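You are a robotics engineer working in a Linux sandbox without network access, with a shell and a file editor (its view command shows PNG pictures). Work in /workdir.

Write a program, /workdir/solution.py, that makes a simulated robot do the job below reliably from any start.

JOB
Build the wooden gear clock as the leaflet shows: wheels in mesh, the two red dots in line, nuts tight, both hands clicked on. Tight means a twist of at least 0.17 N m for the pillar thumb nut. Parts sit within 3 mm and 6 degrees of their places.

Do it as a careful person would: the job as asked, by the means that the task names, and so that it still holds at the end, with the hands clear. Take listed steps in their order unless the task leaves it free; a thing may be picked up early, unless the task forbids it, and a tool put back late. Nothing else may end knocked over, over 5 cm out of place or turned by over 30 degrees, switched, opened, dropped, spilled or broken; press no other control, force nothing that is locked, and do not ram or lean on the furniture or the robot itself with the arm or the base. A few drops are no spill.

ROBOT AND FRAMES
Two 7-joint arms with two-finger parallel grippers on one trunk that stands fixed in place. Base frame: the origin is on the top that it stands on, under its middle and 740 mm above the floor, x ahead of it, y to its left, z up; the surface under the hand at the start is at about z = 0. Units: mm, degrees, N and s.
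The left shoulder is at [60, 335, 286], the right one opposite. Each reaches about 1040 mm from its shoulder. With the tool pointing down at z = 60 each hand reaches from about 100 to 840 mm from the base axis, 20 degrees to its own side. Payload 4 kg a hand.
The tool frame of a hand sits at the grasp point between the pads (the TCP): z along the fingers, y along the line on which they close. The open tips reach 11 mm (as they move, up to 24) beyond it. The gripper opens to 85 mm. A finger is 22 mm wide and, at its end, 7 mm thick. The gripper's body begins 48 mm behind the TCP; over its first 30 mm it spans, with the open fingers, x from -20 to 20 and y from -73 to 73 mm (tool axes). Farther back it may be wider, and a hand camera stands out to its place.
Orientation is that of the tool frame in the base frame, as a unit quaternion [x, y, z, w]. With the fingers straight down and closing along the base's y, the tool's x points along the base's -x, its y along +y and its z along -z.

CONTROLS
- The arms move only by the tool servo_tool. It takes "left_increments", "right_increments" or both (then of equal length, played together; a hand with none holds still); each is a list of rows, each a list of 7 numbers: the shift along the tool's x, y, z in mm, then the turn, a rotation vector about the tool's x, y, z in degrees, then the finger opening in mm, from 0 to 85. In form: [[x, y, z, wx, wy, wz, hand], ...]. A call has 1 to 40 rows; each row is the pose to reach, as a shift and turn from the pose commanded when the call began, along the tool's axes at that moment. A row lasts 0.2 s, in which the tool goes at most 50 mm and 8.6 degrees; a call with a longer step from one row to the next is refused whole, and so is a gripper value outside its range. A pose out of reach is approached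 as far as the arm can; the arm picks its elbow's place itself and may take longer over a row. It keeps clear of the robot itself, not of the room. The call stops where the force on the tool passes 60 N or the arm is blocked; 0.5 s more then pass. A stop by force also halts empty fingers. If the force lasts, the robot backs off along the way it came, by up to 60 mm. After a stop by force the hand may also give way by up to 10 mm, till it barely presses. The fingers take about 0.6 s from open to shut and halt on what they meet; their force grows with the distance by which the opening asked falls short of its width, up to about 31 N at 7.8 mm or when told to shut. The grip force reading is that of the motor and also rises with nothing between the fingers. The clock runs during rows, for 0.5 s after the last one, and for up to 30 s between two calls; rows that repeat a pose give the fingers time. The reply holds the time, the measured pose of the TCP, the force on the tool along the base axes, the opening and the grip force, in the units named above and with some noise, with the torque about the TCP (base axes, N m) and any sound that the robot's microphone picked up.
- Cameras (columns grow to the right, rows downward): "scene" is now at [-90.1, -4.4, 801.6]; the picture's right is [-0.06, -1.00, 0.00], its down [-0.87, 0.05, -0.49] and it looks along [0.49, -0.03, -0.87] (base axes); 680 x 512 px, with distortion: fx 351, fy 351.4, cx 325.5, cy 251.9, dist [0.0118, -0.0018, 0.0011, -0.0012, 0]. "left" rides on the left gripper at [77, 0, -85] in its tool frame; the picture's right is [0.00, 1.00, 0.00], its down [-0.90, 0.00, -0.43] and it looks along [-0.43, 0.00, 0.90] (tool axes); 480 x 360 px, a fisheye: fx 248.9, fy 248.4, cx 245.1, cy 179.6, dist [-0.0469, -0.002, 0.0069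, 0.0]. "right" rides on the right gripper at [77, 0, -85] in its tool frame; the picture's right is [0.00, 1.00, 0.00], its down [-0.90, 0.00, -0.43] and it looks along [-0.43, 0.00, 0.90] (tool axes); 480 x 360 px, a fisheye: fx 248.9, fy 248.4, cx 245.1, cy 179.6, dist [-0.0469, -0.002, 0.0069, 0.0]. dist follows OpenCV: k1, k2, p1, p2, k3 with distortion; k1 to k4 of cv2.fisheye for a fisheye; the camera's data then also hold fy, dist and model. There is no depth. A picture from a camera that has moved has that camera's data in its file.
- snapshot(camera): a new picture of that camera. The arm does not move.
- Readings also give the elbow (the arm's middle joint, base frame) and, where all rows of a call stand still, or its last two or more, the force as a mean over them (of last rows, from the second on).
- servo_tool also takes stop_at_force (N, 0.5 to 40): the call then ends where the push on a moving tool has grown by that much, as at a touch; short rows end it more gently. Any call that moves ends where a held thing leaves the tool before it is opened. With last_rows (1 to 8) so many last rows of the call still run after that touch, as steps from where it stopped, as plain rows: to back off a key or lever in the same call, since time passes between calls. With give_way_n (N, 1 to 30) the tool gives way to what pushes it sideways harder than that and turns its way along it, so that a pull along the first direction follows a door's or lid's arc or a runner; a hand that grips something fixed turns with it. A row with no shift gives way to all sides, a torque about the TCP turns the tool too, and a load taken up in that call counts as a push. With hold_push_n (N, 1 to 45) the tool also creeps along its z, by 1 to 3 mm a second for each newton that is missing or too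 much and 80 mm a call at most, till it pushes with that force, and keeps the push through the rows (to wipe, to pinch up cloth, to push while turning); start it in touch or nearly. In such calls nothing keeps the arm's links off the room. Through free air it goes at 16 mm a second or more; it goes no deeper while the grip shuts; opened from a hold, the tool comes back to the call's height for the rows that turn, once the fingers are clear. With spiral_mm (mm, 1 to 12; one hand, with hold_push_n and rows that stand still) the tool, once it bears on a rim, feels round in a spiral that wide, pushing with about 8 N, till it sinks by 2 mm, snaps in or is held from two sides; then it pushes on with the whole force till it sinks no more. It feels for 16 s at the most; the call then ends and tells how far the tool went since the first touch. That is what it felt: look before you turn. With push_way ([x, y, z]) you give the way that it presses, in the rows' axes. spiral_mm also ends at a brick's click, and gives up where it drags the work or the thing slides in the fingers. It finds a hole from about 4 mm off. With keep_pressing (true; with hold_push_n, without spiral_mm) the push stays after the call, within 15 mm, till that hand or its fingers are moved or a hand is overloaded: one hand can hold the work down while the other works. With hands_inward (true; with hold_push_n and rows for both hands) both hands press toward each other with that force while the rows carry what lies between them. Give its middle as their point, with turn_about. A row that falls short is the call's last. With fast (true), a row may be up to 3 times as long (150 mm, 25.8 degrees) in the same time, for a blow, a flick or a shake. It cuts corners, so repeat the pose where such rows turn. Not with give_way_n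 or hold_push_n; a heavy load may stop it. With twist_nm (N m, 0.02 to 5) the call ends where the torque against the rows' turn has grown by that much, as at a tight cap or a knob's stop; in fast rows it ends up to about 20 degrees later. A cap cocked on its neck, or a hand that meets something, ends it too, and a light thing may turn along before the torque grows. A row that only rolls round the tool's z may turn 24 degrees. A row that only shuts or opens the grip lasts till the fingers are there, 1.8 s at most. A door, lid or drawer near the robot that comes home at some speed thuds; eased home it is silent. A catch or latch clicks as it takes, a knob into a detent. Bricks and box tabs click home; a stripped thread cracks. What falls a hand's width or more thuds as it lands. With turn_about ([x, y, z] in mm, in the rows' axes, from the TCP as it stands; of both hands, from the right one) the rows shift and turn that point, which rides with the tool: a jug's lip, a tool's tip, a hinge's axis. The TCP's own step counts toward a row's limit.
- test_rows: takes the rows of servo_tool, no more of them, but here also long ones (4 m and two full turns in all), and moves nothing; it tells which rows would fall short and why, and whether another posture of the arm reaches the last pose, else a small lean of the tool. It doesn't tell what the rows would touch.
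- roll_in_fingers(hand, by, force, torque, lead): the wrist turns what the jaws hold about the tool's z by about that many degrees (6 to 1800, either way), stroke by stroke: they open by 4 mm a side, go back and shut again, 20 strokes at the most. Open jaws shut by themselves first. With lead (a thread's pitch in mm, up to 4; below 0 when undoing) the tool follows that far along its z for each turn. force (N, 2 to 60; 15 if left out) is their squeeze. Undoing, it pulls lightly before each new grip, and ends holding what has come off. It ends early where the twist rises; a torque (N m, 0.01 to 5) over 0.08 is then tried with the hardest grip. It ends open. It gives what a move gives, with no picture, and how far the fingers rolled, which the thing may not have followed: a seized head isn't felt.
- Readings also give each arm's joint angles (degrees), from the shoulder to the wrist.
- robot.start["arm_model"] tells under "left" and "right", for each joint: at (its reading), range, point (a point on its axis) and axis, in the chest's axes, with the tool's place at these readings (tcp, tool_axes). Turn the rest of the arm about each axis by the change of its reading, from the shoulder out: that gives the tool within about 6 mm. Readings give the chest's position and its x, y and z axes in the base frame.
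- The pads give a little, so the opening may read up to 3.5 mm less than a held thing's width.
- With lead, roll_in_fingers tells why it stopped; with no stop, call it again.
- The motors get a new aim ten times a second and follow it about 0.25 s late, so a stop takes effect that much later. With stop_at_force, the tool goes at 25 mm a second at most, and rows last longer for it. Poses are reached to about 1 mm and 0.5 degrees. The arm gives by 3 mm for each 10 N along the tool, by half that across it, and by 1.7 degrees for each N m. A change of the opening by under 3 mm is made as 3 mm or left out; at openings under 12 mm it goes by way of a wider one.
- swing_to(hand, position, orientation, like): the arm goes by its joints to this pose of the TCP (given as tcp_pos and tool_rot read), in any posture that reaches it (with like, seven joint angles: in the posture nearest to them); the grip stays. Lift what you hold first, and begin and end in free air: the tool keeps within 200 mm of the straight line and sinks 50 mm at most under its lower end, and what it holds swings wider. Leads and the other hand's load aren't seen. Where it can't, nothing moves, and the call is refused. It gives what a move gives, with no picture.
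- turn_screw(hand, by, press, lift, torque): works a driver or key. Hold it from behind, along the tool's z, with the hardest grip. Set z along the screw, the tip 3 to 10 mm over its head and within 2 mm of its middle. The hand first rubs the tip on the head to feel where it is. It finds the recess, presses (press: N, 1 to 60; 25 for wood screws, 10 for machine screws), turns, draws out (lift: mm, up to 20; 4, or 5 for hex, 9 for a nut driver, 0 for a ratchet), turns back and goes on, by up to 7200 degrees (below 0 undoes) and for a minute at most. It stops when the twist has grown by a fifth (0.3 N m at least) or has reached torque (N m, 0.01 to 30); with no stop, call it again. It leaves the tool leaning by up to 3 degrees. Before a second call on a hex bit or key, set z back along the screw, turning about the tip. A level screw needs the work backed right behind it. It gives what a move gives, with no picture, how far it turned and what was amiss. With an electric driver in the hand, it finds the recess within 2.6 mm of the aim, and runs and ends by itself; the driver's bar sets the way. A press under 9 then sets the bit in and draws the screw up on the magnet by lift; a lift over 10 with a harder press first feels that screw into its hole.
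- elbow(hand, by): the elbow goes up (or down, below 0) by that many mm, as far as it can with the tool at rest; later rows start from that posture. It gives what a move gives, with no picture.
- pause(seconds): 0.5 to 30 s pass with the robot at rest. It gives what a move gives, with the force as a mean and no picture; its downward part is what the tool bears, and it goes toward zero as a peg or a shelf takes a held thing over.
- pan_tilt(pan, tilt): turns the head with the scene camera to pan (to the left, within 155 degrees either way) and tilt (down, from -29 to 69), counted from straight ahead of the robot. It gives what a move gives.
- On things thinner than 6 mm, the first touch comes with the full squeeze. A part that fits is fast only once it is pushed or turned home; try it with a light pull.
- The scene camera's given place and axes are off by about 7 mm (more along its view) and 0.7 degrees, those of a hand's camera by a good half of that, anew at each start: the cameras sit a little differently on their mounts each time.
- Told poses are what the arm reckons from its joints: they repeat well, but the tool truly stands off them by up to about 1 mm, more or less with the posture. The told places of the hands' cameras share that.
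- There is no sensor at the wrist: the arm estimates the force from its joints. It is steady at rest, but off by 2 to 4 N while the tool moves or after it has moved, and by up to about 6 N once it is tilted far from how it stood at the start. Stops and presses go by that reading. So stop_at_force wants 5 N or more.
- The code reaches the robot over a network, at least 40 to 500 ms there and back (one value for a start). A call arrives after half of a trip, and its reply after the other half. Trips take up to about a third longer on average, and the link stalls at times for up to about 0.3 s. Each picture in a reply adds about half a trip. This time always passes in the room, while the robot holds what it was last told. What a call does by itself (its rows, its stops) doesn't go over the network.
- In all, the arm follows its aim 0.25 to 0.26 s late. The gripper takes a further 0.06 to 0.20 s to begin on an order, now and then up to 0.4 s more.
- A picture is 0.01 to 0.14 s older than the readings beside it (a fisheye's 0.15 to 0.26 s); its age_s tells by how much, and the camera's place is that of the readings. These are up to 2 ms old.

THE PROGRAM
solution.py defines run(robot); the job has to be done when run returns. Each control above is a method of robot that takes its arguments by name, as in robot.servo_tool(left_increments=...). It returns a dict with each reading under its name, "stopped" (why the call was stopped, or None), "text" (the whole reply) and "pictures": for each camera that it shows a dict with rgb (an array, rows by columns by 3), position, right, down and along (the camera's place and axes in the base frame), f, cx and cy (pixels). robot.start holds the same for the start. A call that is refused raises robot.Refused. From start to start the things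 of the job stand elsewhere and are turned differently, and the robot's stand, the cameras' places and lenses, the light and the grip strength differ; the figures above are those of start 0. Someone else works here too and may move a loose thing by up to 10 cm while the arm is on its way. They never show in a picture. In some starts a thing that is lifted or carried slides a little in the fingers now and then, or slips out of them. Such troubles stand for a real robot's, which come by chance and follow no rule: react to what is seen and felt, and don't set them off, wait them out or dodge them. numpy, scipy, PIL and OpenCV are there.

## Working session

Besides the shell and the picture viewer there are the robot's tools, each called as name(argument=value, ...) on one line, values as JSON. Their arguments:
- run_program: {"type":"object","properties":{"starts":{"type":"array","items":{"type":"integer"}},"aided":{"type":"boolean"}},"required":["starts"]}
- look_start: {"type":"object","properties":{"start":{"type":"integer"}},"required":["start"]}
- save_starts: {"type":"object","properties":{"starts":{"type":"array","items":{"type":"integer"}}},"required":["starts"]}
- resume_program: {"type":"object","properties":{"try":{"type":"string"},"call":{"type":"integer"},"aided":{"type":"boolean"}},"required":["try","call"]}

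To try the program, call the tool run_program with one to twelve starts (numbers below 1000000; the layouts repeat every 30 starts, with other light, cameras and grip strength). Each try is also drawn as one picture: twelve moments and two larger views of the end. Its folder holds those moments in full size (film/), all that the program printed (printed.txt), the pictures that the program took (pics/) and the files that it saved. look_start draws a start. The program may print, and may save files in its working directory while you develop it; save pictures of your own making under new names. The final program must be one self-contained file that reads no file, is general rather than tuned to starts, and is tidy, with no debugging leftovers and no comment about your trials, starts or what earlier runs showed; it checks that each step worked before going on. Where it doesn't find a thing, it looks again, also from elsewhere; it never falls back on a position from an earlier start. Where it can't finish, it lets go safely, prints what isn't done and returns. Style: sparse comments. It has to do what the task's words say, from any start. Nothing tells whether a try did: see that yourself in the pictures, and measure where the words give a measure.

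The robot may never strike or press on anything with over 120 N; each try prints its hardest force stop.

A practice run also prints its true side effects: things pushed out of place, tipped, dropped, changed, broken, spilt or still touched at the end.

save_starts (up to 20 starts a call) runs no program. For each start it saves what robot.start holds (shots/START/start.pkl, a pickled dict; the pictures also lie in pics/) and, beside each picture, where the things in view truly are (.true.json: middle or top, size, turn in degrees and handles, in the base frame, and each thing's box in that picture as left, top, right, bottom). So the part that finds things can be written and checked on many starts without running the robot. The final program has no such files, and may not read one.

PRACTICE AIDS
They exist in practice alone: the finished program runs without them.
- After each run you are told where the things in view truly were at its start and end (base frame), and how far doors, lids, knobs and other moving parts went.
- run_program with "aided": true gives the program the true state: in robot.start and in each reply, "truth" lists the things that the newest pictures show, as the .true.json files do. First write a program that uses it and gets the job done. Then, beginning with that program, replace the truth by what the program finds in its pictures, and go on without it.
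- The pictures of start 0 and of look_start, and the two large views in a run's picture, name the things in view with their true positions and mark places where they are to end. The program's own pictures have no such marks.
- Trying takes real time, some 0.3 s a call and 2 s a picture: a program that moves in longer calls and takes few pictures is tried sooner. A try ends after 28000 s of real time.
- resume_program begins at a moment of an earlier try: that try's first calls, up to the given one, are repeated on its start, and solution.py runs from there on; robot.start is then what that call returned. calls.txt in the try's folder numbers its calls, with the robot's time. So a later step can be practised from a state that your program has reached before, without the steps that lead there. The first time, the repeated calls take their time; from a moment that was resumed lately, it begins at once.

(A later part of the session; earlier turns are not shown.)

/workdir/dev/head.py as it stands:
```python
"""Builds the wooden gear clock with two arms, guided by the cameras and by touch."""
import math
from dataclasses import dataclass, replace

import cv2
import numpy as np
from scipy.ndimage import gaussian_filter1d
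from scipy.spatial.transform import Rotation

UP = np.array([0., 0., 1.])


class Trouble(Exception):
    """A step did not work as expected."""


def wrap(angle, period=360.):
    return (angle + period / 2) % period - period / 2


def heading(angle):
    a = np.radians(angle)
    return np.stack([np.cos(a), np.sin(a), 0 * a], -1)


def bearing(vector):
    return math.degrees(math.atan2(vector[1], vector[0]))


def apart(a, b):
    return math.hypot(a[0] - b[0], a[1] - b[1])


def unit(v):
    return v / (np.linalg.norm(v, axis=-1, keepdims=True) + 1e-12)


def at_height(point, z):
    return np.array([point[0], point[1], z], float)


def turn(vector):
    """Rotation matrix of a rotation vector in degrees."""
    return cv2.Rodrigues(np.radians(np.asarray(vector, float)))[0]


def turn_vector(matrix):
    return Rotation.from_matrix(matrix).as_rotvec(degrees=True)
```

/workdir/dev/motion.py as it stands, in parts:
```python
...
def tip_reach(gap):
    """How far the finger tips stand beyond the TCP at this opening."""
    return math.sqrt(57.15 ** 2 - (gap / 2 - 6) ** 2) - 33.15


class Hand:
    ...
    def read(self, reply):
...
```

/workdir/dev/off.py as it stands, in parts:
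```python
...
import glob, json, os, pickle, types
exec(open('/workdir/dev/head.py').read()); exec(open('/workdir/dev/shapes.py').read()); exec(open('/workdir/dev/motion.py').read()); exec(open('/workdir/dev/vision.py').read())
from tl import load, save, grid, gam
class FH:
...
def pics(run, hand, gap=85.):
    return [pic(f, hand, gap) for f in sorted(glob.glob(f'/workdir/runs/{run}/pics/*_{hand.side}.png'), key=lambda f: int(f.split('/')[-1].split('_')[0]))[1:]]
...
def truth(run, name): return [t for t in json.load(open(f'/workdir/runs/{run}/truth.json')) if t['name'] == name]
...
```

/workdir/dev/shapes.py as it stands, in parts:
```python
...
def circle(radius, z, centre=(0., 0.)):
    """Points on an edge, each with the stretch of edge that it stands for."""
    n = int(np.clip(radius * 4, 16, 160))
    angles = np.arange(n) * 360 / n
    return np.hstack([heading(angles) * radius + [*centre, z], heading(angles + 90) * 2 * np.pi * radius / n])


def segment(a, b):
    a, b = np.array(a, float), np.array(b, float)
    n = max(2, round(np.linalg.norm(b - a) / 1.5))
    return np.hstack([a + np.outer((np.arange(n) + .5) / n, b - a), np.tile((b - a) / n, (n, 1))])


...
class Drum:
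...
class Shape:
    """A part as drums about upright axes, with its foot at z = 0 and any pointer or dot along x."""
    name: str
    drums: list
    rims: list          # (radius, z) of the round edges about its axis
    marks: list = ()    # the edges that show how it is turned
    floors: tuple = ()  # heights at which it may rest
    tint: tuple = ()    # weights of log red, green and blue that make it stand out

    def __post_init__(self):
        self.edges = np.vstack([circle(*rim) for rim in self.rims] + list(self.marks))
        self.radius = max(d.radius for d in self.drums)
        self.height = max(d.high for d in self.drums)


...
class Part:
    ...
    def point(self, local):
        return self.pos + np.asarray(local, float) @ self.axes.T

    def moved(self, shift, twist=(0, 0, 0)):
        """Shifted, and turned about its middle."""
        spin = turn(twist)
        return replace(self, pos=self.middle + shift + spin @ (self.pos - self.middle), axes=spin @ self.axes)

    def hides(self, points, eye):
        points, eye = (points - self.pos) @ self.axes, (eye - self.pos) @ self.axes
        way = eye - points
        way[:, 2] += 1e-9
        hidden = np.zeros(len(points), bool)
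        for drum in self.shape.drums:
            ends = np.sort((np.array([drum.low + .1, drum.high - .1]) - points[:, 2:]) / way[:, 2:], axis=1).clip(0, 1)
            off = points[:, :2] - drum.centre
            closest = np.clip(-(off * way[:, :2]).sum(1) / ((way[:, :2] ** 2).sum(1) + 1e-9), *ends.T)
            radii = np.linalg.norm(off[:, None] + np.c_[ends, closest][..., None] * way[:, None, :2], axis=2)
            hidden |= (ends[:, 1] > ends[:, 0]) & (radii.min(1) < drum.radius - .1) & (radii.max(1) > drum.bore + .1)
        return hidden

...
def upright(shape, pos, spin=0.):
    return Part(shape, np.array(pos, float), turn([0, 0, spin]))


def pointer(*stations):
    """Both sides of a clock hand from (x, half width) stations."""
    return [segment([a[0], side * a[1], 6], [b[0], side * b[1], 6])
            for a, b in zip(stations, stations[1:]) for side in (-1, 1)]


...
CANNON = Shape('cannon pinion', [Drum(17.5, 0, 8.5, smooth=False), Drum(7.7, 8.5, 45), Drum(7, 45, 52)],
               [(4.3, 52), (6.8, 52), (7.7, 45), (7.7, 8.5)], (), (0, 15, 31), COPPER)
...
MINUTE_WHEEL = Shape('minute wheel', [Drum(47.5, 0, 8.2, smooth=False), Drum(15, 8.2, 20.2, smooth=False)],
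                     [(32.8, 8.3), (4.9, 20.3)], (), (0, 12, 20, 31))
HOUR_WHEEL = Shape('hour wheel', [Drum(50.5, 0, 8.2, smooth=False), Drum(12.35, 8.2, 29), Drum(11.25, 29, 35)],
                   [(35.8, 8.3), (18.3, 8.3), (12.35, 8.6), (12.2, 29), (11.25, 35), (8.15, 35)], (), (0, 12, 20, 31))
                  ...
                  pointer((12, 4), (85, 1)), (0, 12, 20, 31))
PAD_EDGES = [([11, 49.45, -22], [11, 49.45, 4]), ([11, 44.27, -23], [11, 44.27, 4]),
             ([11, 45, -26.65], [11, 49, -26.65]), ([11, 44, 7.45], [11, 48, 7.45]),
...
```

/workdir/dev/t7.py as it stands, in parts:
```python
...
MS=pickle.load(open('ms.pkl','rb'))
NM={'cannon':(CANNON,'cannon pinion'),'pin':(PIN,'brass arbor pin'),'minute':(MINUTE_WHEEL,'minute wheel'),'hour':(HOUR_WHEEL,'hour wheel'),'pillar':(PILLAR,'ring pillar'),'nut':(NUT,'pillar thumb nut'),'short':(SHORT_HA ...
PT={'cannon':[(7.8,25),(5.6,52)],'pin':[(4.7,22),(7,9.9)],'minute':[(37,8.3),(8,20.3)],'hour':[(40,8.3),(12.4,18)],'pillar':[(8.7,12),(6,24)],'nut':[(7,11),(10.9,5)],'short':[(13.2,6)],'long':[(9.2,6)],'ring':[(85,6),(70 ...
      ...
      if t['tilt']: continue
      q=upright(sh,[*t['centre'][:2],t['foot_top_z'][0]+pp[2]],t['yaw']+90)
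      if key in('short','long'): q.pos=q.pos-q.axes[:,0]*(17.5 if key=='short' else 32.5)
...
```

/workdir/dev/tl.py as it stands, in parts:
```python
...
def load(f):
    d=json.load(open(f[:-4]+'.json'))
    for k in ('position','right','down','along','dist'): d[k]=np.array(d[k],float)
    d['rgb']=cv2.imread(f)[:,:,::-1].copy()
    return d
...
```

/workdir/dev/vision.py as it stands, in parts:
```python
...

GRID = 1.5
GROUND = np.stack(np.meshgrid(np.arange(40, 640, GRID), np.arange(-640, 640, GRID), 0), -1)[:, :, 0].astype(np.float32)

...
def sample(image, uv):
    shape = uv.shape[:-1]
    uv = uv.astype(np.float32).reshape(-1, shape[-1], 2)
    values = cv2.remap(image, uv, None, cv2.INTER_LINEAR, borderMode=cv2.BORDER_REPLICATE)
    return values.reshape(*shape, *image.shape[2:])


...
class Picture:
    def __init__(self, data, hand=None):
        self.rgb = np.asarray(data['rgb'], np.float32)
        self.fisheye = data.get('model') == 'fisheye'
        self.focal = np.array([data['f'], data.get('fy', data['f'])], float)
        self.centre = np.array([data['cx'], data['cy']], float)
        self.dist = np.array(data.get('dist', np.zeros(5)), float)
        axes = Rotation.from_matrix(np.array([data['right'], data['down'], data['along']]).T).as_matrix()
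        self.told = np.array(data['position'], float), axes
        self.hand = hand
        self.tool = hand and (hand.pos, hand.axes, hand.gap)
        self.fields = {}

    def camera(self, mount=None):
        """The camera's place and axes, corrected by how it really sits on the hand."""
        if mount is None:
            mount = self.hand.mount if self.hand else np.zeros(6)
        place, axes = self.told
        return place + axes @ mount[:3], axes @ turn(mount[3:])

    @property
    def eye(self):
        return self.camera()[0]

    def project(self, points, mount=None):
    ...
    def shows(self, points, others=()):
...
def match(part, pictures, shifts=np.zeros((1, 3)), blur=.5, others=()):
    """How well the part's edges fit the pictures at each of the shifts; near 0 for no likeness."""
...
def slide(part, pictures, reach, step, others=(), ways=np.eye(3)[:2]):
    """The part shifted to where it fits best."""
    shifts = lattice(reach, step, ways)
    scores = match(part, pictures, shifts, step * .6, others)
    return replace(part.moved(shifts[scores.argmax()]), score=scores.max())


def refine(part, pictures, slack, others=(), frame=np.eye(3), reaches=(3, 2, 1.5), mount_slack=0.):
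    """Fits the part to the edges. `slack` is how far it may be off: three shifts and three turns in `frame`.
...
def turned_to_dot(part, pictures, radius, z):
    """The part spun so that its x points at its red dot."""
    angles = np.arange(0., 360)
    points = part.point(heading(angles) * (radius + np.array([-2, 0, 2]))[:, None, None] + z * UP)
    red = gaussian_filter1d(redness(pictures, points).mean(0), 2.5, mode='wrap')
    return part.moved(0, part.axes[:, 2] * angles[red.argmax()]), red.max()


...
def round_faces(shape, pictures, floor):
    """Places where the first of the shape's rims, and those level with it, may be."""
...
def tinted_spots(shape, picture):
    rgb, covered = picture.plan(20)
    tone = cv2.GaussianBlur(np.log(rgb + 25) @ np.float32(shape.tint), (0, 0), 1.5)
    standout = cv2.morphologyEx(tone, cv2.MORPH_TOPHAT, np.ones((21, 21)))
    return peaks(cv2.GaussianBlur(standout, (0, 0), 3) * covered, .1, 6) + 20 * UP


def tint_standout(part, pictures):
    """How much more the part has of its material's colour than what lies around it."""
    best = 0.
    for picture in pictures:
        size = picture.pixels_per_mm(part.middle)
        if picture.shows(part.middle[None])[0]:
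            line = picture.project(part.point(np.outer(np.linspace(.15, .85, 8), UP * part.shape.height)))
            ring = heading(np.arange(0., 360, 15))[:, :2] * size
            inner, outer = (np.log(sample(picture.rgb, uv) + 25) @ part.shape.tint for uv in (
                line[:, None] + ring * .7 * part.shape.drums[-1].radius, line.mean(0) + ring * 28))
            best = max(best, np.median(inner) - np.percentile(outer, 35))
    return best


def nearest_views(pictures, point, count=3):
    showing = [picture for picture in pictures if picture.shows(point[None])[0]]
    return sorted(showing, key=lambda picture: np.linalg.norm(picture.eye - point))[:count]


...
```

View /workdir/v/a.png

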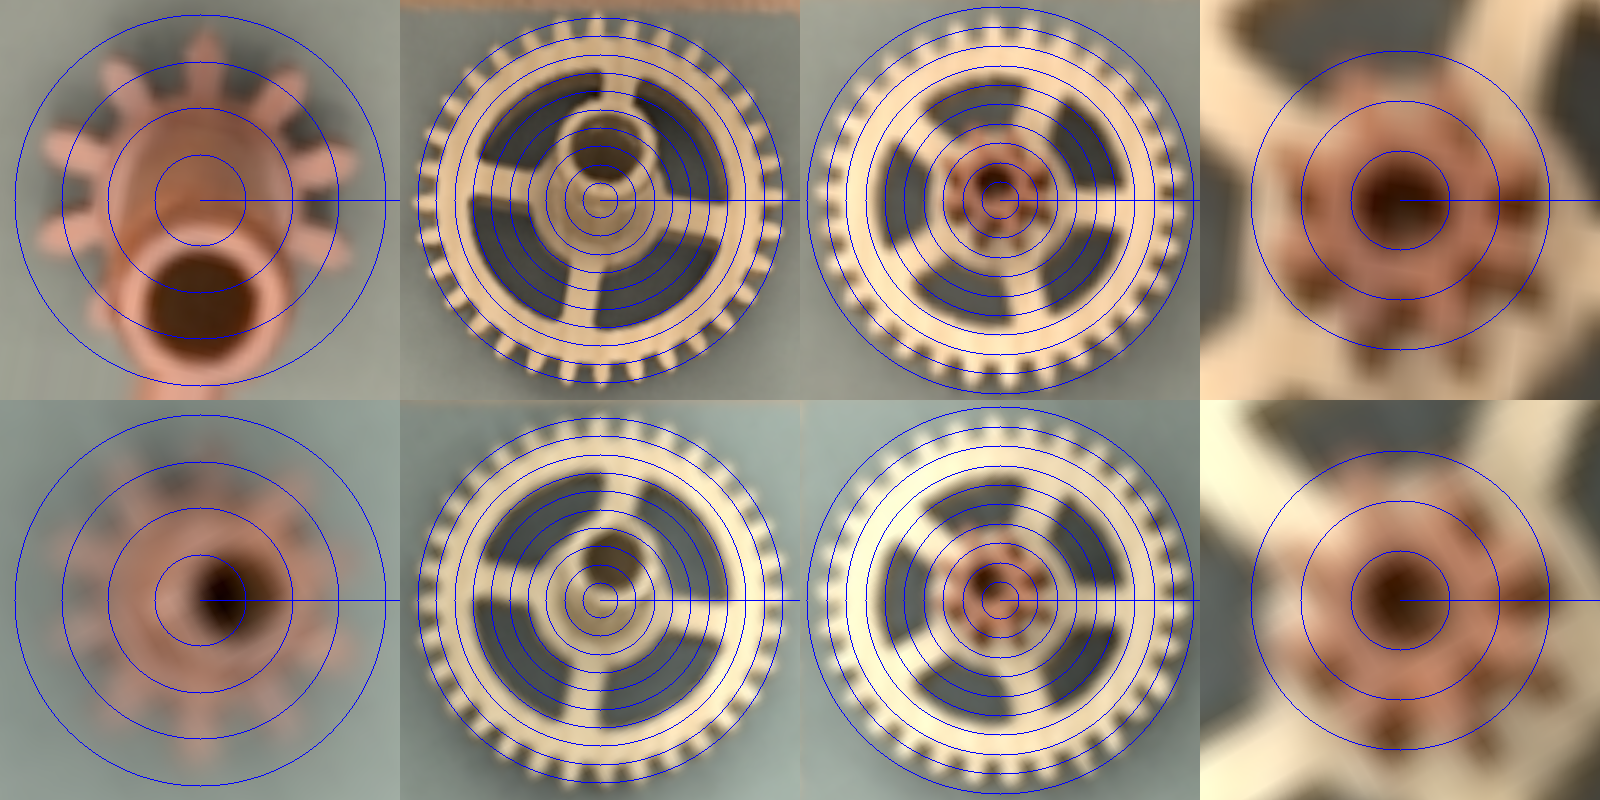

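```bash
cd /workdir/dev && cat > t8.py <<'E'
from off import *
MS=pickle.load(open('ms.pkl','rb'))
def rays(count,inner,outer,width,z,phase=0.):
    return [segment(*(np.array([[inner,side*width/2,z],[outer,side*width/2,z]])@turn([0,0,phase+k*360/count]).T)) for k in range(count) for side in(-1,1)]
for sh,name,feats in((CANNON,'cannon pinion',[(10,12,16,8.5)]),(MINUTE_WHEEL,'minute wheel',[(30,42.5,46,8.3),(5,19,31,8.3),(8,9.5,13,20.3)]),(HOUR_WHEEL,'hour wheel',[(32,45.5,49,8.3),(4,20,34,8.3)])):
  for (run,sd),(m,pp,pa) in MS.items():
    if sd!='left': continue
    H=FH(sd); H.mount=m; P=pics(run,H); t=truth(run,name)[0]
    q=upright(sh,[*t['centre'][:2],t['foot_top_z'][0]+pp[2]],t['yaw']+90); V=nearest_views(P,q.middle,3); q=slide(q,V,4,.5); q=refine(q,V,[2,2,0,0,0,0]); o=''
    for n,a,b,z in feats:
        best=[]
        for w in ((3,3.5,4,4.5) if n>6 else (8,9,10,11)):
            s=replace(sh,rims=[],marks=rays(n,a,b,w,z))
            for ph in np.arange(0,360/n,1. if n<12 else .5): best.append((match(upright(s,q.pos,q.spin+ph),V)[0],w,ph))
        o+=' | n%d %.2f w%.1f ph %.1f'%(n,*max(best))
    print(name,run,t['yaw'],o)
E
OMP_NUM_THREADS=1 python3 t8.py
```

```text
cannon pinion 015_start1 -98.0  | n10 0.61 w4.0 ph 15.0
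cannon pinion 015_start15 -83.0  | n10 0.59 w3.5 ph 15.0
cannon pinion 015_start20 -90.0  | n10 0.63 w4.0 ph 15.0
cannon pinion 015_start25 -95.0  | n10 0.54 w4.0 ph 15.0
cannon pinion 015_start4 -90.0  | n10 0.62 w3.5 ph 15.0
cannon pinion 015_start5 -91.0  | n10 0.59 w3.5 ph 15.0
minute wheel 015_start1 -98.0  | n30 0.79 w4.5 ph 8.5 | n5 0.86 w9.0 ph 69.0 | n8 0.51 w3.5 ph 22.0
minute wheel 015_start15 -83.0  | n30 0.80 w4.5 ph 9.0 | n5 0.85 w9.0 ph 69.0 | n8 0.54 w4.0 ph 22.0
minute wheel 015_start20 -90.0  | n30 0.79 w4.5 ph 9.5 | n5 0.86 w9.0 ph 69.0 | n8 0.51 w3.5 ph 23.0
minute wheel 015_start25 -95.0  | n30 0.85 w4.5 ph 8.5 | n5 0.88 w9.0 ph 69.0 | n8 0.56 w3.5 ph 22.0
minute wheel 015_start4 -90.0  | n30 0.86 w4.5 ph 9.5 | n5 0.89 w9.0 ph 69.0 | n8 0.59 w3.5 ph 23.0
minute wheel 015_start5 -91.0  | n30 0.80 w4.5 ph 9.5 | n5 0.87 w9.0 ph 69.0 | n8 0.49 w3.5 ph 23.0
hour wheel 015_start1 -98.0  | n32 0.72 w4.5 ph 1.0 | n4 0.76 w9.0 ph 80.0
hour wheel 015_start15 -83.0  | n32 0.77 w4.5 ph 1.0 | n4 0.71 w9.0 ph 80.0
hour wheel 015_start20 -90.0  | n32 0.76 w4.5 ph 1.5 | n4 0.80 w9.0 ph 80.0
hour wheel 015_start25 -95.0  | n32 0.67 w4.5 ph 1.0 | n4 0.75 w9.0 ph 80.0
hour wheel 015_start4 -90.0  | n32 0.76 w4.5 ph 1.5 | n4 0.77 w9.0 ph 80.0
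hour wheel 015_start5 -91.0  | n32 0.75 w4.5 ph 1.5 | n4 0.74 w9.0 ph 80.0
```

```bash
cd /workdir/dev && python3 - <<'E'
s=open('shapes.py').read()
s=s.replace('''    marks: list = ()    # the edges that show how it is turned
    floors: tuple = ()  # heights at which it may rest
    tint: tuple = ()    # weights of log red, green and blue that make it stand out
''','''    marks: list = ()    # the edges that show how it is turned
    period: float = 0.  # the turn after which the marks repeat
    skin: list = ()     # (material, radius, z) of bands on its surface
    floors: tuple = ()  # heights at which it may rest
    tint: tuple = ()    # for a part that may lie on its side: weights of log red, green and blue that make it stand out
''')
a=s.index('def pointer('); b=s.index('PAD_EDGES =')
s=s[:a]+'''def spokes(count, inner, outer, width, z, phase=0., end_width=None):
    """Both sides of evenly spread teeth, spokes or pointers."""
    ends = np.array([[inner, width / 2, z], [outer, (end_width or width) / 2, z]])
    return [segment(*(ends * [1, side, 1]) @ turn([0, 0, phase + k * 360 / count]).T)
            for k in range(count) for side in (-1, 1)]


# Ranges of log(red / green), log(green / blue) and log brightness against the picture's median.
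BRASS = (-.15, .3), (.34, 2), (-2, 2)
COPPER = (.25, .7), (.05, .45), (-2, 1)
MAPLE = (-.1, .13), (.07, .32), (-.4, 2)
BLACK = (-.08, .08), (-.1, .13), (-3, -.1)
YELLOW, RED = (.2, .8, -1), (1, -.9, -.1)

PLATE_TOP = 31.
PINION_PHASE = 25.5
DOT = heading(0.) * 66
HOLE = heading(135.) * 60
STUDS = [heading(angle) * 92.5 for angle in (-45., 75., -165.)]

PLATE = Shape('back plate',
              [Drum(112, 15, 31, smooth=False), Drum(9, 31, 32.5), Drum(4.65, 32.5, 67)]
              + [Drum(3, 31, 69, centre=tuple(s[:2])) for s in STUDS],
              [(112, 31), (9, 32.5), (4.65, 32.5), (4.65, 67)],
              [circle(5, 31, DOT[:2]), circle(5, 31, HOLE[:2])] + [circle(3, 31, s[:2]) for s in STUDS], 360,
              floors=(0,))
CANNON = Shape('cannon pinion', [Drum(17.5, 0, 8.5, smooth=False), Drum(7.7, 8.5, 45), Drum(7, 45, 52)],
               [(4.3, 52), (6.8, 52), (7.7, 45), (7.7, 8.5)], spokes(10, 12, 16, 3.8, 8.5), 36,
               [(COPPER, 10, 8.6), (COPPER, 7.8, 22), (COPPER, 7.8, 38)], (0, 15, 31), RED)
PIN = Shape('arbor pin', [Drum(4.65, 0, 8), Drum(9, 8, 9.8), Drum(4.65, 9.8, 35.5)],
            [(4.5, 35.2), (9, 9.6), (4.65, 9.8), (4.5, .5)],
            skin=[(BRASS, 4.7, 17), (BRASS, 4.7, 29), (BRASS, 6.5, 9.9)], floors=(0, 13, 31), tint=YELLOW)
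MINUTE_WHEEL = Shape('minute wheel', [Drum(47.5, 0, 8.2, smooth=False), Drum(15, 8.2, 20.2, smooth=False)],
                     [(32.8, 8.3), (4.9, 20.3)],
                     spokes(30, 42.5, 46, 4.4, 8.3) + spokes(5, 19, 31, 9, 8.3) + spokes(8, 9.5, 13, 3.6, 20.3, PINION_PHASE),
                     180, [(MAPLE, 37, 8.3), (COPPER, 7.5, 20.3)], (0, 12, 20, 31))
HOUR_WHEEL = Shape('hour wheel', [Drum(50.5, 0, 8.2, smooth=False), Drum(12.35, 8.2, 29), Drum(11.25, 29, 35)],
                   [(35.8, 8.3), (18.3, 8.3), (12.35, 8.6), (12.2, 29), (11.25, 35), (8.15, 35)],
                   spokes(32, 45.5, 49, 4.4, 8.3) + spokes(4, 20, 34, 9, 8.3), 90, [(MAPLE, 40, 8.3)], (0, 12, 20, 31))
PILLAR = Shape('ring pillar', [Drum(8.6, 0, 24)], [(8.6, 24), (3.4, 24), (8.6, 0), (3.4, 0)],
               skin=[(COPPER, 6, 24), (COPPER, 6, 0), (COPPER, 8.7, 12)], floors=(0, 13.5, 31), tint=RED)
RING = Shape('chapter ring', [Drum(104.9, 0, 6, bore=79.8, smooth=False)], [(104.9, 6), (79.8, 6)],
             [circle(7, 6, (92.5, 0))] + [circle(3.5, 6, s[:2]) for s in STUDS], 360, [(MAPLE, 84, 6)], (12, 20))
NUT = Shape('thumb nut', [Drum(10.8, 0, 11)], [(10.85, 11), (3, 11), (10.75, 0), (3, 0)],
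            skin=[(BRASS, 7, 11), (BRASS, 7, 0), (BRASS, 10.9, 5.5)], floors=(0, 13.5, 31), tint=YELLOW)
SHORT_HAND = Shape('short hand', [Drum(15.5, 0, 6)], [(15.5, 6), (11, 6), (15.5, .3)],
                   spokes(1, 16, 58, 10, 6, end_width=2), 360, [(BLACK, 13.2, 6)], (0, 12, 20, 31))
LONG_HAND = Shape('long hand', [Drum(11.5, 0, 6)], [(11.4, 6), (6.9, 6), (11.5, .3)],
                  spokes(1, 12, 85, 8, 6, end_width=2), 360, [(BLACK, 9.2, 6)], (0, 12, 20, 31))
'''+s[b:]
open('shapes.py','w').write(s)
s=open('vision.py').read()
s=s.replace('''        self.fields = {}
''','''        self.fields = {}
        self.grey = self.neutral() if hand else 0.

    def neutral(self):
        """The log colour of a mid grey, with the cast taken from the grey finger pads."""
        gap = self.tool[2]
        pads = self.pads().point([[11, side * (gap / 2 + 4.4), tip_reach(gap) - back]
                                  for side in (1, -1) for back in range(12, 33, 4)])
        cast = np.median(np.log(sample(self.rgb, self.project(pads)) + 10), axis=0)
        return cast - cast.mean() + np.median(np.log(self.rgb[20:200:4, 60:420:4] + 10).mean(2))
''')
a=s.index('def tint_standout')
s=s[:a]+'''def material_share(part, picture, others=()):
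    """How much of the part's visible surface has the colour that it should."""
    shares = []
    for material, radius, z in part.shape.skin:
        points = part.point(circle(radius, z)[:, :3])
        points = points[picture.shows(points, [part, *others])]
        if len(points) > 3:
            red, green, blue = (np.log(sample(picture.rgb, picture.project(points)) + 10) - picture.grey).T
            traits = np.array([red - green, green - blue, (red + green + blue) / 3]).T
            low, high = np.array(material).T
            shares.append(np.exp(-(((traits - traits.clip(low, high)) / [.05, .06, .2]) ** 2).sum(1)).mean())
    return np.mean(shares) if shares else 0.


def rated(part, pictures, others=()):
    share = max(material_share(part, picture, others) for picture in pictures) if part.shape.skin else 1.
    return replace(part, score=match(part, pictures, others=others)[0] * (.35 + .65 * min(1., share / .7)))


def nearest_views(pictures, point, count=3):
    showing = [picture for picture in pictures if picture.shows(point[None])[0]] or pictures
    return sorted(showing, key=lambda picture: np.linalg.norm(picture.eye - point))[:count]


def spun(part, pictures, others=()):
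    """The part spun about its axis to where its marks fit."""
    if part.shape in (PLATE, RING):
        return turned_to_dot(part, pictures, *((66, 31) if part.shape is PLATE else (92.5, 6)))[0]
    turns = [part.moved(0, part.axes[:, 2] * angle) for angle in np.arange(0, part.shape.period, 2.)]
    return max(turns, key=lambda turned: match(turned, pictures[:2], blur=.8, others=others)[0])


def core(part):
    return replace(part, shape=replace(part.shape, marks=())) if part.shape.marks else part


def settle(part, pictures, others=(), slack=(3, 3, 4, 2, 2, 2), reach=4):
    """The part fitted to the pictures from a guess that is a few millimetres off and turned anyhow."""
    slack = np.array(slack, float)
    fitted = refine(slide(core(part), pictures, reach, 1, others), pictures, slack, others)
    if part.shape.marks:
        fitted = refine(spun(replace(fitted, shape=part.shape), pictures, others), pictures, slack, others)
    return rated(fitted, pictures, others)


def distinct(parts):
    """The best of each group of parts that claim the same place, best first."""
    kept = []
    for part in sorted(parts, key=lambda p: -p.score):
        if all(apart(part.middle, other.middle) > 14 for other in kept):
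            kept.append(part)
    return kept


def standing(shape, pictures, others=()):
    plain = replace(shape, marks=())
    guesses = [guess for floor in shape.floors for guess in round_faces(plain, pictures, floor)]
    guesses = distinct(settle(guess, nearest_views(pictures, guess.middle), others) for guess in guesses)
    return [settle(replace(guess, shape=shape), nearest_views(pictures, guess.middle), others) for guess in guesses[:5]]


def lying(shape, pictures, spot, eye, others=()):
    """The best fit of the shape on its side, somewhere on the ray from `eye` through `spot`."""
    radius, guesses = (shape.radius + shape.drums[-1].radius) / 2, []
    plain, even = replace(shape, marks=()), len(shape.drums) == 1
    for floor in (0, 12, PLATE_TOP):
        middle = eye + (spot - eye) * (eye[2] - floor - radius) / (eye[2] - spot[2])
        views = nearest_views(pictures, middle)
        for angle in range(0, 180 if even else 360, 20):
            axes = turn([0, 0, angle]) @ turn([0, 90 if even else 102, 0])
            guesses.append((slide(Part(plain, middle - axes[:, 2] * shape.height / 2, axes), views, 9, 1.5, others), views))
    guesses.sort(key=lambda guess: -guess[0].score)
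    slack = np.array([4, 4, 6, 25, 25, 25.])
    fits = [rated(refine(guess, views, slack, others, reaches=(5, 4, 3, 2, 1.5)), views, others) for guess, views in guesses[:6]]
    return replace(max(fits, key=lambda fit: fit.score), shape=shape)


def detect(shape, pictures, wanted=1, others=()):
    """Where the pictures seem to show this shape, best first."""
    def free(part):
        return not any(other.holds(part.middle) for other in others)

    found = list(filter(free, standing(shape, pictures, others)))
    sure = [part.middle for part in found if part.score > SURE]
    if shape.tint and len(sure) < wanted:
        tried = sure + [other.middle for other in others]
        for picture in pictures:
            for spot in tinted_spots(shape, picture):
                if all(np.linalg.norm(np.cross(unit(spot - picture.eye), p - picture.eye)) > 14 for p in tried):
                    found.append(lying(shape, pictures, spot, picture.eye, others))
                    tried += [found[-1].middle] if found[-1].score > SURE else []
    return distinct(filter(free, found))
'''
s=s.replace("GRID = 1.5\n","SURE = .47\nGRID = 1.5\n")
s=s.replace("* covered, .1, 6)","* covered, .12, 5)")
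open('vision.py','w').write(s)
s=open('shapes.py').read()
s=s.replace('''    def hides(self''','''    def distance(self, points):
        """How far the points are from the part's drums; below 0 inside."""
        local = (np.atleast_2d(points) - self.pos) @ self.axes
        gaps = []
        for drum in self.shape.drums:
            radial = np.hypot(*(local[:, :2] - drum.centre).T)
            across = np.maximum(radial - drum.radius, drum.bore - radial if drum.bore else -np.inf)
            gaps.append(np.maximum(across, np.maximum(drum.low - local[:, 2], local[:, 2] - drum.high)))
        return np.min(gaps, axis=0)

    def holds(self, point):
        return self.distance(point)[0] < 2

    def hides(self''')
open('shapes.py','w').write(s)
E
cat > t6.py <<'E'
from off import *
import sys,time
MS=pickle.load(open('ms.pkl','rb'))
NM={'cannon':(CANNON,'cannon pinion'),'pin':(PIN,'brass arbor pin'),'minute':(MINUTE_WHEEL,'minute wheel'),'hour':(HOUR_WHEEL,'hour wheel'),'pillar':(PILLAR,'ring pillar'),'nut':(NUT,'pillar thumb nut'),'short':(SHORT_HAND,'short black pointer'),'long':(LONG_HAND,'long black pointer'),'ring':(RING,'chapter ring')}
for key in sys.argv[1:]:
  sh,name=NM[key]; side='left' if key in('cannon','pin','minute','hour') else 'right'
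  for (run,sd),(m,pp,pa) in MS.items():
    if sd!=side: continue
    H=FH(side); H.mount=m; P=pics(run,H); P=[P[0],P[4],P[5],P[6]]; t0=time.time(); T=truth(run,name)
    K=detect(sh,P,len(T),[Part(PLATE,pp,pa)]); out=''
    for f in K[:len(T)+2]:
        d=min(T,key=lambda t:apart(t['centre'],f.middle)); e=np.linalg.norm(f.middle-d['centre'])
        ok=e<(5 if key not in('short','long') else 36)
        out+=' | %s%.2f'%('*' if ok else '',f.score)+(' e%.1f tl%.0f/%d'%(e,f.tilt,d['tilt'])+(' sp%.1f'%wrap(f.spin-d['yaw']-90,sh.period) if sh.period else '') if ok else ' %s tl%.0f'%(f.middle.round().astype(int),f.tilt))
    print(key,run[9:],'%.1fs'%(time.time()-t0),out)
E
OMP_NUM_THREADS=1 python3 t6.py cannon pin minute hour > /tmp/a.txt & OMP_NUM_THREADS=1 python3 t6.py pillar nut short long > /tmp/b.txt; wait; cat /tmp/a.txt /tmp/b.txt
```

```text
cannon 1 18.8s  | 0.47 [ 247 -159   43] tl103 | *0.45 e2.5 tl0/0 sp14.8 | 0.33 [287 346  18] tl110
cannon 15 17.3s  | 0.45 [201 -63  43] tl114 | *0.41 e2.9 tl0/0 sp15.4 | 0.34 [ 201 -211   42] tl100
cannon 20 2.3s  | *0.49 e1.5 tl1/0 sp15.0 | 0.24 [ 240 -179   56] tl3 | 0.17 [245 -92  58] tl3
cannon 25 17.4s  | 0.45 [ 193 -257   44] tl100 | *0.42 e2.1 tl0/0 sp14.1 | 0.30 [242 251  24] tl111
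cannon 4 2.4s  | *0.47 e2.4 tl0/0 sp14.9 | 0.15 [ 183 -196   56] tl3 | 0.12 [317 -52  40] tl3
cannon 5 2.2s  | *0.47 e1.4 tl1/0 sp14.8 | 0.17 [ 248 -223   60] tl0 | 0.17 [ 248 -196   58] tl2
pin 1 2.0s  | *0.59 e3.2 tl1/0 | 0.07 [405 295  34] tl2 | 0.07 [385 192  50] tl2
pin 15 13.3s  | 0.29 [ 201 -176   39] tl77 | 0.26 [186 250  18] tl99 | 0.20 [253 278  19] tl92
pin 20 11.9s  | *0.47 e1.5 tl95/99 | 0.25 [419 345  38] tl104 | 0.19 [ 236 -222   36] tl94
pin 25 2.1s  | *0.66 e2.9 tl1/0 | 0.15 [376 227  19] tl1 | 0.11 [226  98  31] tl2
pin 4 13.2s  | *0.51 e2.8 tl108/99 | 0.29 [ 180 -322   39] tl87 | 0.24 [214 119  18] tl70
pin 5 2.1s  | *0.64 e1.5 tl1/0 | 0.21 [ 247 -254   49] tl1 | 0.07 [384 124  50] tl2
minute 1 5.3s  | *0.45 e2.7 tl1/0 sp-39.4 | 0.19 [410 297  30] tl5 | 0.06 [578 100  43] tl5
minute 15 4.9s  | *0.53 e3.7 tl0/0 sp-3.2 | 0.21 [353 401  33] tl4 | 0.17 [519 223  32] tl0
minute 20 5.6s  | *0.52 e2.2 tl0/0 sp-38.7 | 0.15 [406 328  44] tl0 | 0.05 [546  24  32] tl2
minute 25 6.0s  | *0.57 e1.9 tl0/0 sp-39.3 | 0.20 [358 211  34] tl7 | 0.05 [197 106  13] tl1
minute 4 5.6s  | *0.62 e2.1 tl0/0 sp69.4 | 0.18 [350 246  30] tl2 | 0.10 [519  34  47] tl1
minute 5 6.2s  | *0.61 e1.8 tl0/0 sp-38.9 | 0.24 [399 236  34] tl5 | 0.02 [542 140  43] tl5
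hour 1 6.1s  | *0.58 e2.8 tl0/0 sp-10.4 | 0.14 [422 319  17] tl2 | 0.11 [552 -99  50] tl7
hour 15 4.8s  | *0.54 e3.6 tl0/0 sp-10.2 | 0.11 [514 202  35] tl3 | 0.10 [526   1  32] tl4
hour 20 5.9s  | *0.62 e1.5 tl0/0 sp-9.8 | 0.23 [415 357  23] tl3 | 0.10 [562 232  51] tl8
hour 25 5.7s  | *0.54 e2.6 tl0/0 sp-10.4 | 0.13 [240 216  49] tl3 | 0.08 [ 497 -237   47] tl3
hour 4 5.9s  | *0.59 e2.5 tl0/0 sp-9.6 | 0.20 [231 252  37] tl6 | 0.12 [519  46  44] tl8
hour 5 6.4s  | *0.60 e1.6 tl0/0 sp-9.9 | 0.23 [278 248  31] tl5 | 0.09 [553 138  28] tl2
pillar 1 2.1s  | *0.75 e1.3 tl1/0 | *0.74 e1.4 tl2/0 | *0.72 e1.3 tl0/0 | 0.31 [ 371 -249   13] tl5 | 0.29 [398 205  43] tl0
pillar 15 2.1s  | *0.77 e1.7 tl0/0 | *0.75 e0.9 tl1/0 | *0.75 e2.1 tl1/0 | 0.28 [199 -56  41] tl2 | 0.26 [ 321 -149   12] tl4
pillar 20 2.2s  | *0.75 e2.1 tl1/0 | *0.74 e2.7 tl1/0 | *0.71 e1.7 tl0/0 | 0.25 [ 361 -202   12] tl3 | 0.15 [ 236 -242   12] tl4
pillar 25 2.5s  | *0.75 e1.8 tl1/0 | *0.73 e2.1 tl2/0 | *0.68 e1.3 tl1/0 | 0.45 [ 321 -349   11] tl4
pillar 4 2.7s  | *0.74 e1.7 tl0/0 | *0.71 e1.1 tl1/0 | *0.61 e1.3 tl1/0 | 0.32 [ 304 -297   13] tl5 | 0.11 [326 -48  34] tl0
pillar 5 2.0s  | *0.74 e1.4 tl1/0 | *0.73 e1.7 tl1/0 | *0.69 e1.6 tl1/0 | 0.31 [ 371 -299   12] tl1
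nut 1 8.1s  | *0.77 e1.4 tl1/0 | *0.75 e1.5 tl1/0 | *0.64 e1.4 tl92/90 | 0.38 [244 238  38] tl93 | 0.26 [ 369 -249   16] tl1
nut 15 2.0s  | *0.81 e1.8 tl3/0 | *0.78 e2.0 tl0/0 | *0.70 e2.1 tl0/0 | 0.27 [ 323 -147   16] tl2
nut 20 2.2s  | *0.79 e2.8 tl1/0 | *0.77 e2.1 tl2/0 | *0.74 e3.8 tl1/0 | 0.29 [ 360 -203   19] tl3
nut 25 2.2s  | *0.80 e1.8 tl2/0 | *0.77 e2.0 tl0/0 | *0.76 e2.2 tl2/0 | 0.26 [ 322 -347   16] tl3
nut 4 2.1s  | *0.74 e1.7 tl2/0 | *0.74 e1.8 tl0/0 | *0.72 e1.9 tl2/0 | 0.27 [ 302 -298   17] tl2
nut 5 2.2s  | *0.79 e1.8 tl1/0 | *0.77 e1.8 tl1/0 | *0.67 e0.7 tl1/0 | 0.27 [ 371 -297   16] tl2
short 1 6.3s  | *0.54 e17.8 tl5/0 sp1.0 | 0.35 [ 367 -300   19] tl2 | 0.35 [ 249 -215   23] tl3
short 15 6.6s  | *0.58 e16.8 tl6/0 sp-0.2 | 0.36 [ 321 -206   13] tl2 | 0.36 [ 199 -114   22] tl1
short 20 6.3s  | *0.48 e17.7 tl3/0 sp0.1 | 0.37 [ 241 -161   22] tl2 | 0.34 [ 237 -241   21] tl3
short 25 6.3s  | *0.51 e18.2 tl3/0 sp0.9 | 0.41 [ 317 -401   18] tl3 | 0.34 [ 199 -314   22] tl2
short 4 6.4s  | *0.51 e17.4 tl4/0 sp0.8 | 0.39 [ 300 -348   19] tl1 | 0.34 [ 182 -343   22] tl3
short 5 6.6s  | *0.54 e18.4 tl5/0 sp0.7 | 0.40 [ 366 -349   19] tl2 | 0.35 [ 248 -265   22] tl1
long 1 6.5s  | *0.52 e33.5 tl3/0 sp0.6 | 0.30 [ 371 -248   25] tl5 | 0.24 [ 248 -175    6] tl2
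long 15 6.9s  | *0.57 e32.9 tl2/0 sp1.1 | 0.28 [ 323 -151   13] tl2 | 0.22 [ 202 -156   14] tl4
long 20 6.3s  | *0.54 e33.2 tl3/0 sp0.3 | 0.27 [ 239 -199   14] tl2 | 0.25 [ 363 -204   14] tl2
long 25 6.1s  | *0.54 e33.1 tl4/0 sp0.4 | 0.29 [ 321 -348   25] tl5 | 0.24 [ 202 -354   14] tl1
long 4 6.4s  | *0.55 e35.1 tl4/0 sp1.0 | 0.37 [ 303 -296   25] tl5 | 0.26 [ 181 -379   19] tl1
long 5 6.4s  | *0.54 e34.5 tl3/0 sp0.3 | 0.35 [ 371 -299   25] tl5 | 0.21 [ 251 -391    4] tl1
```

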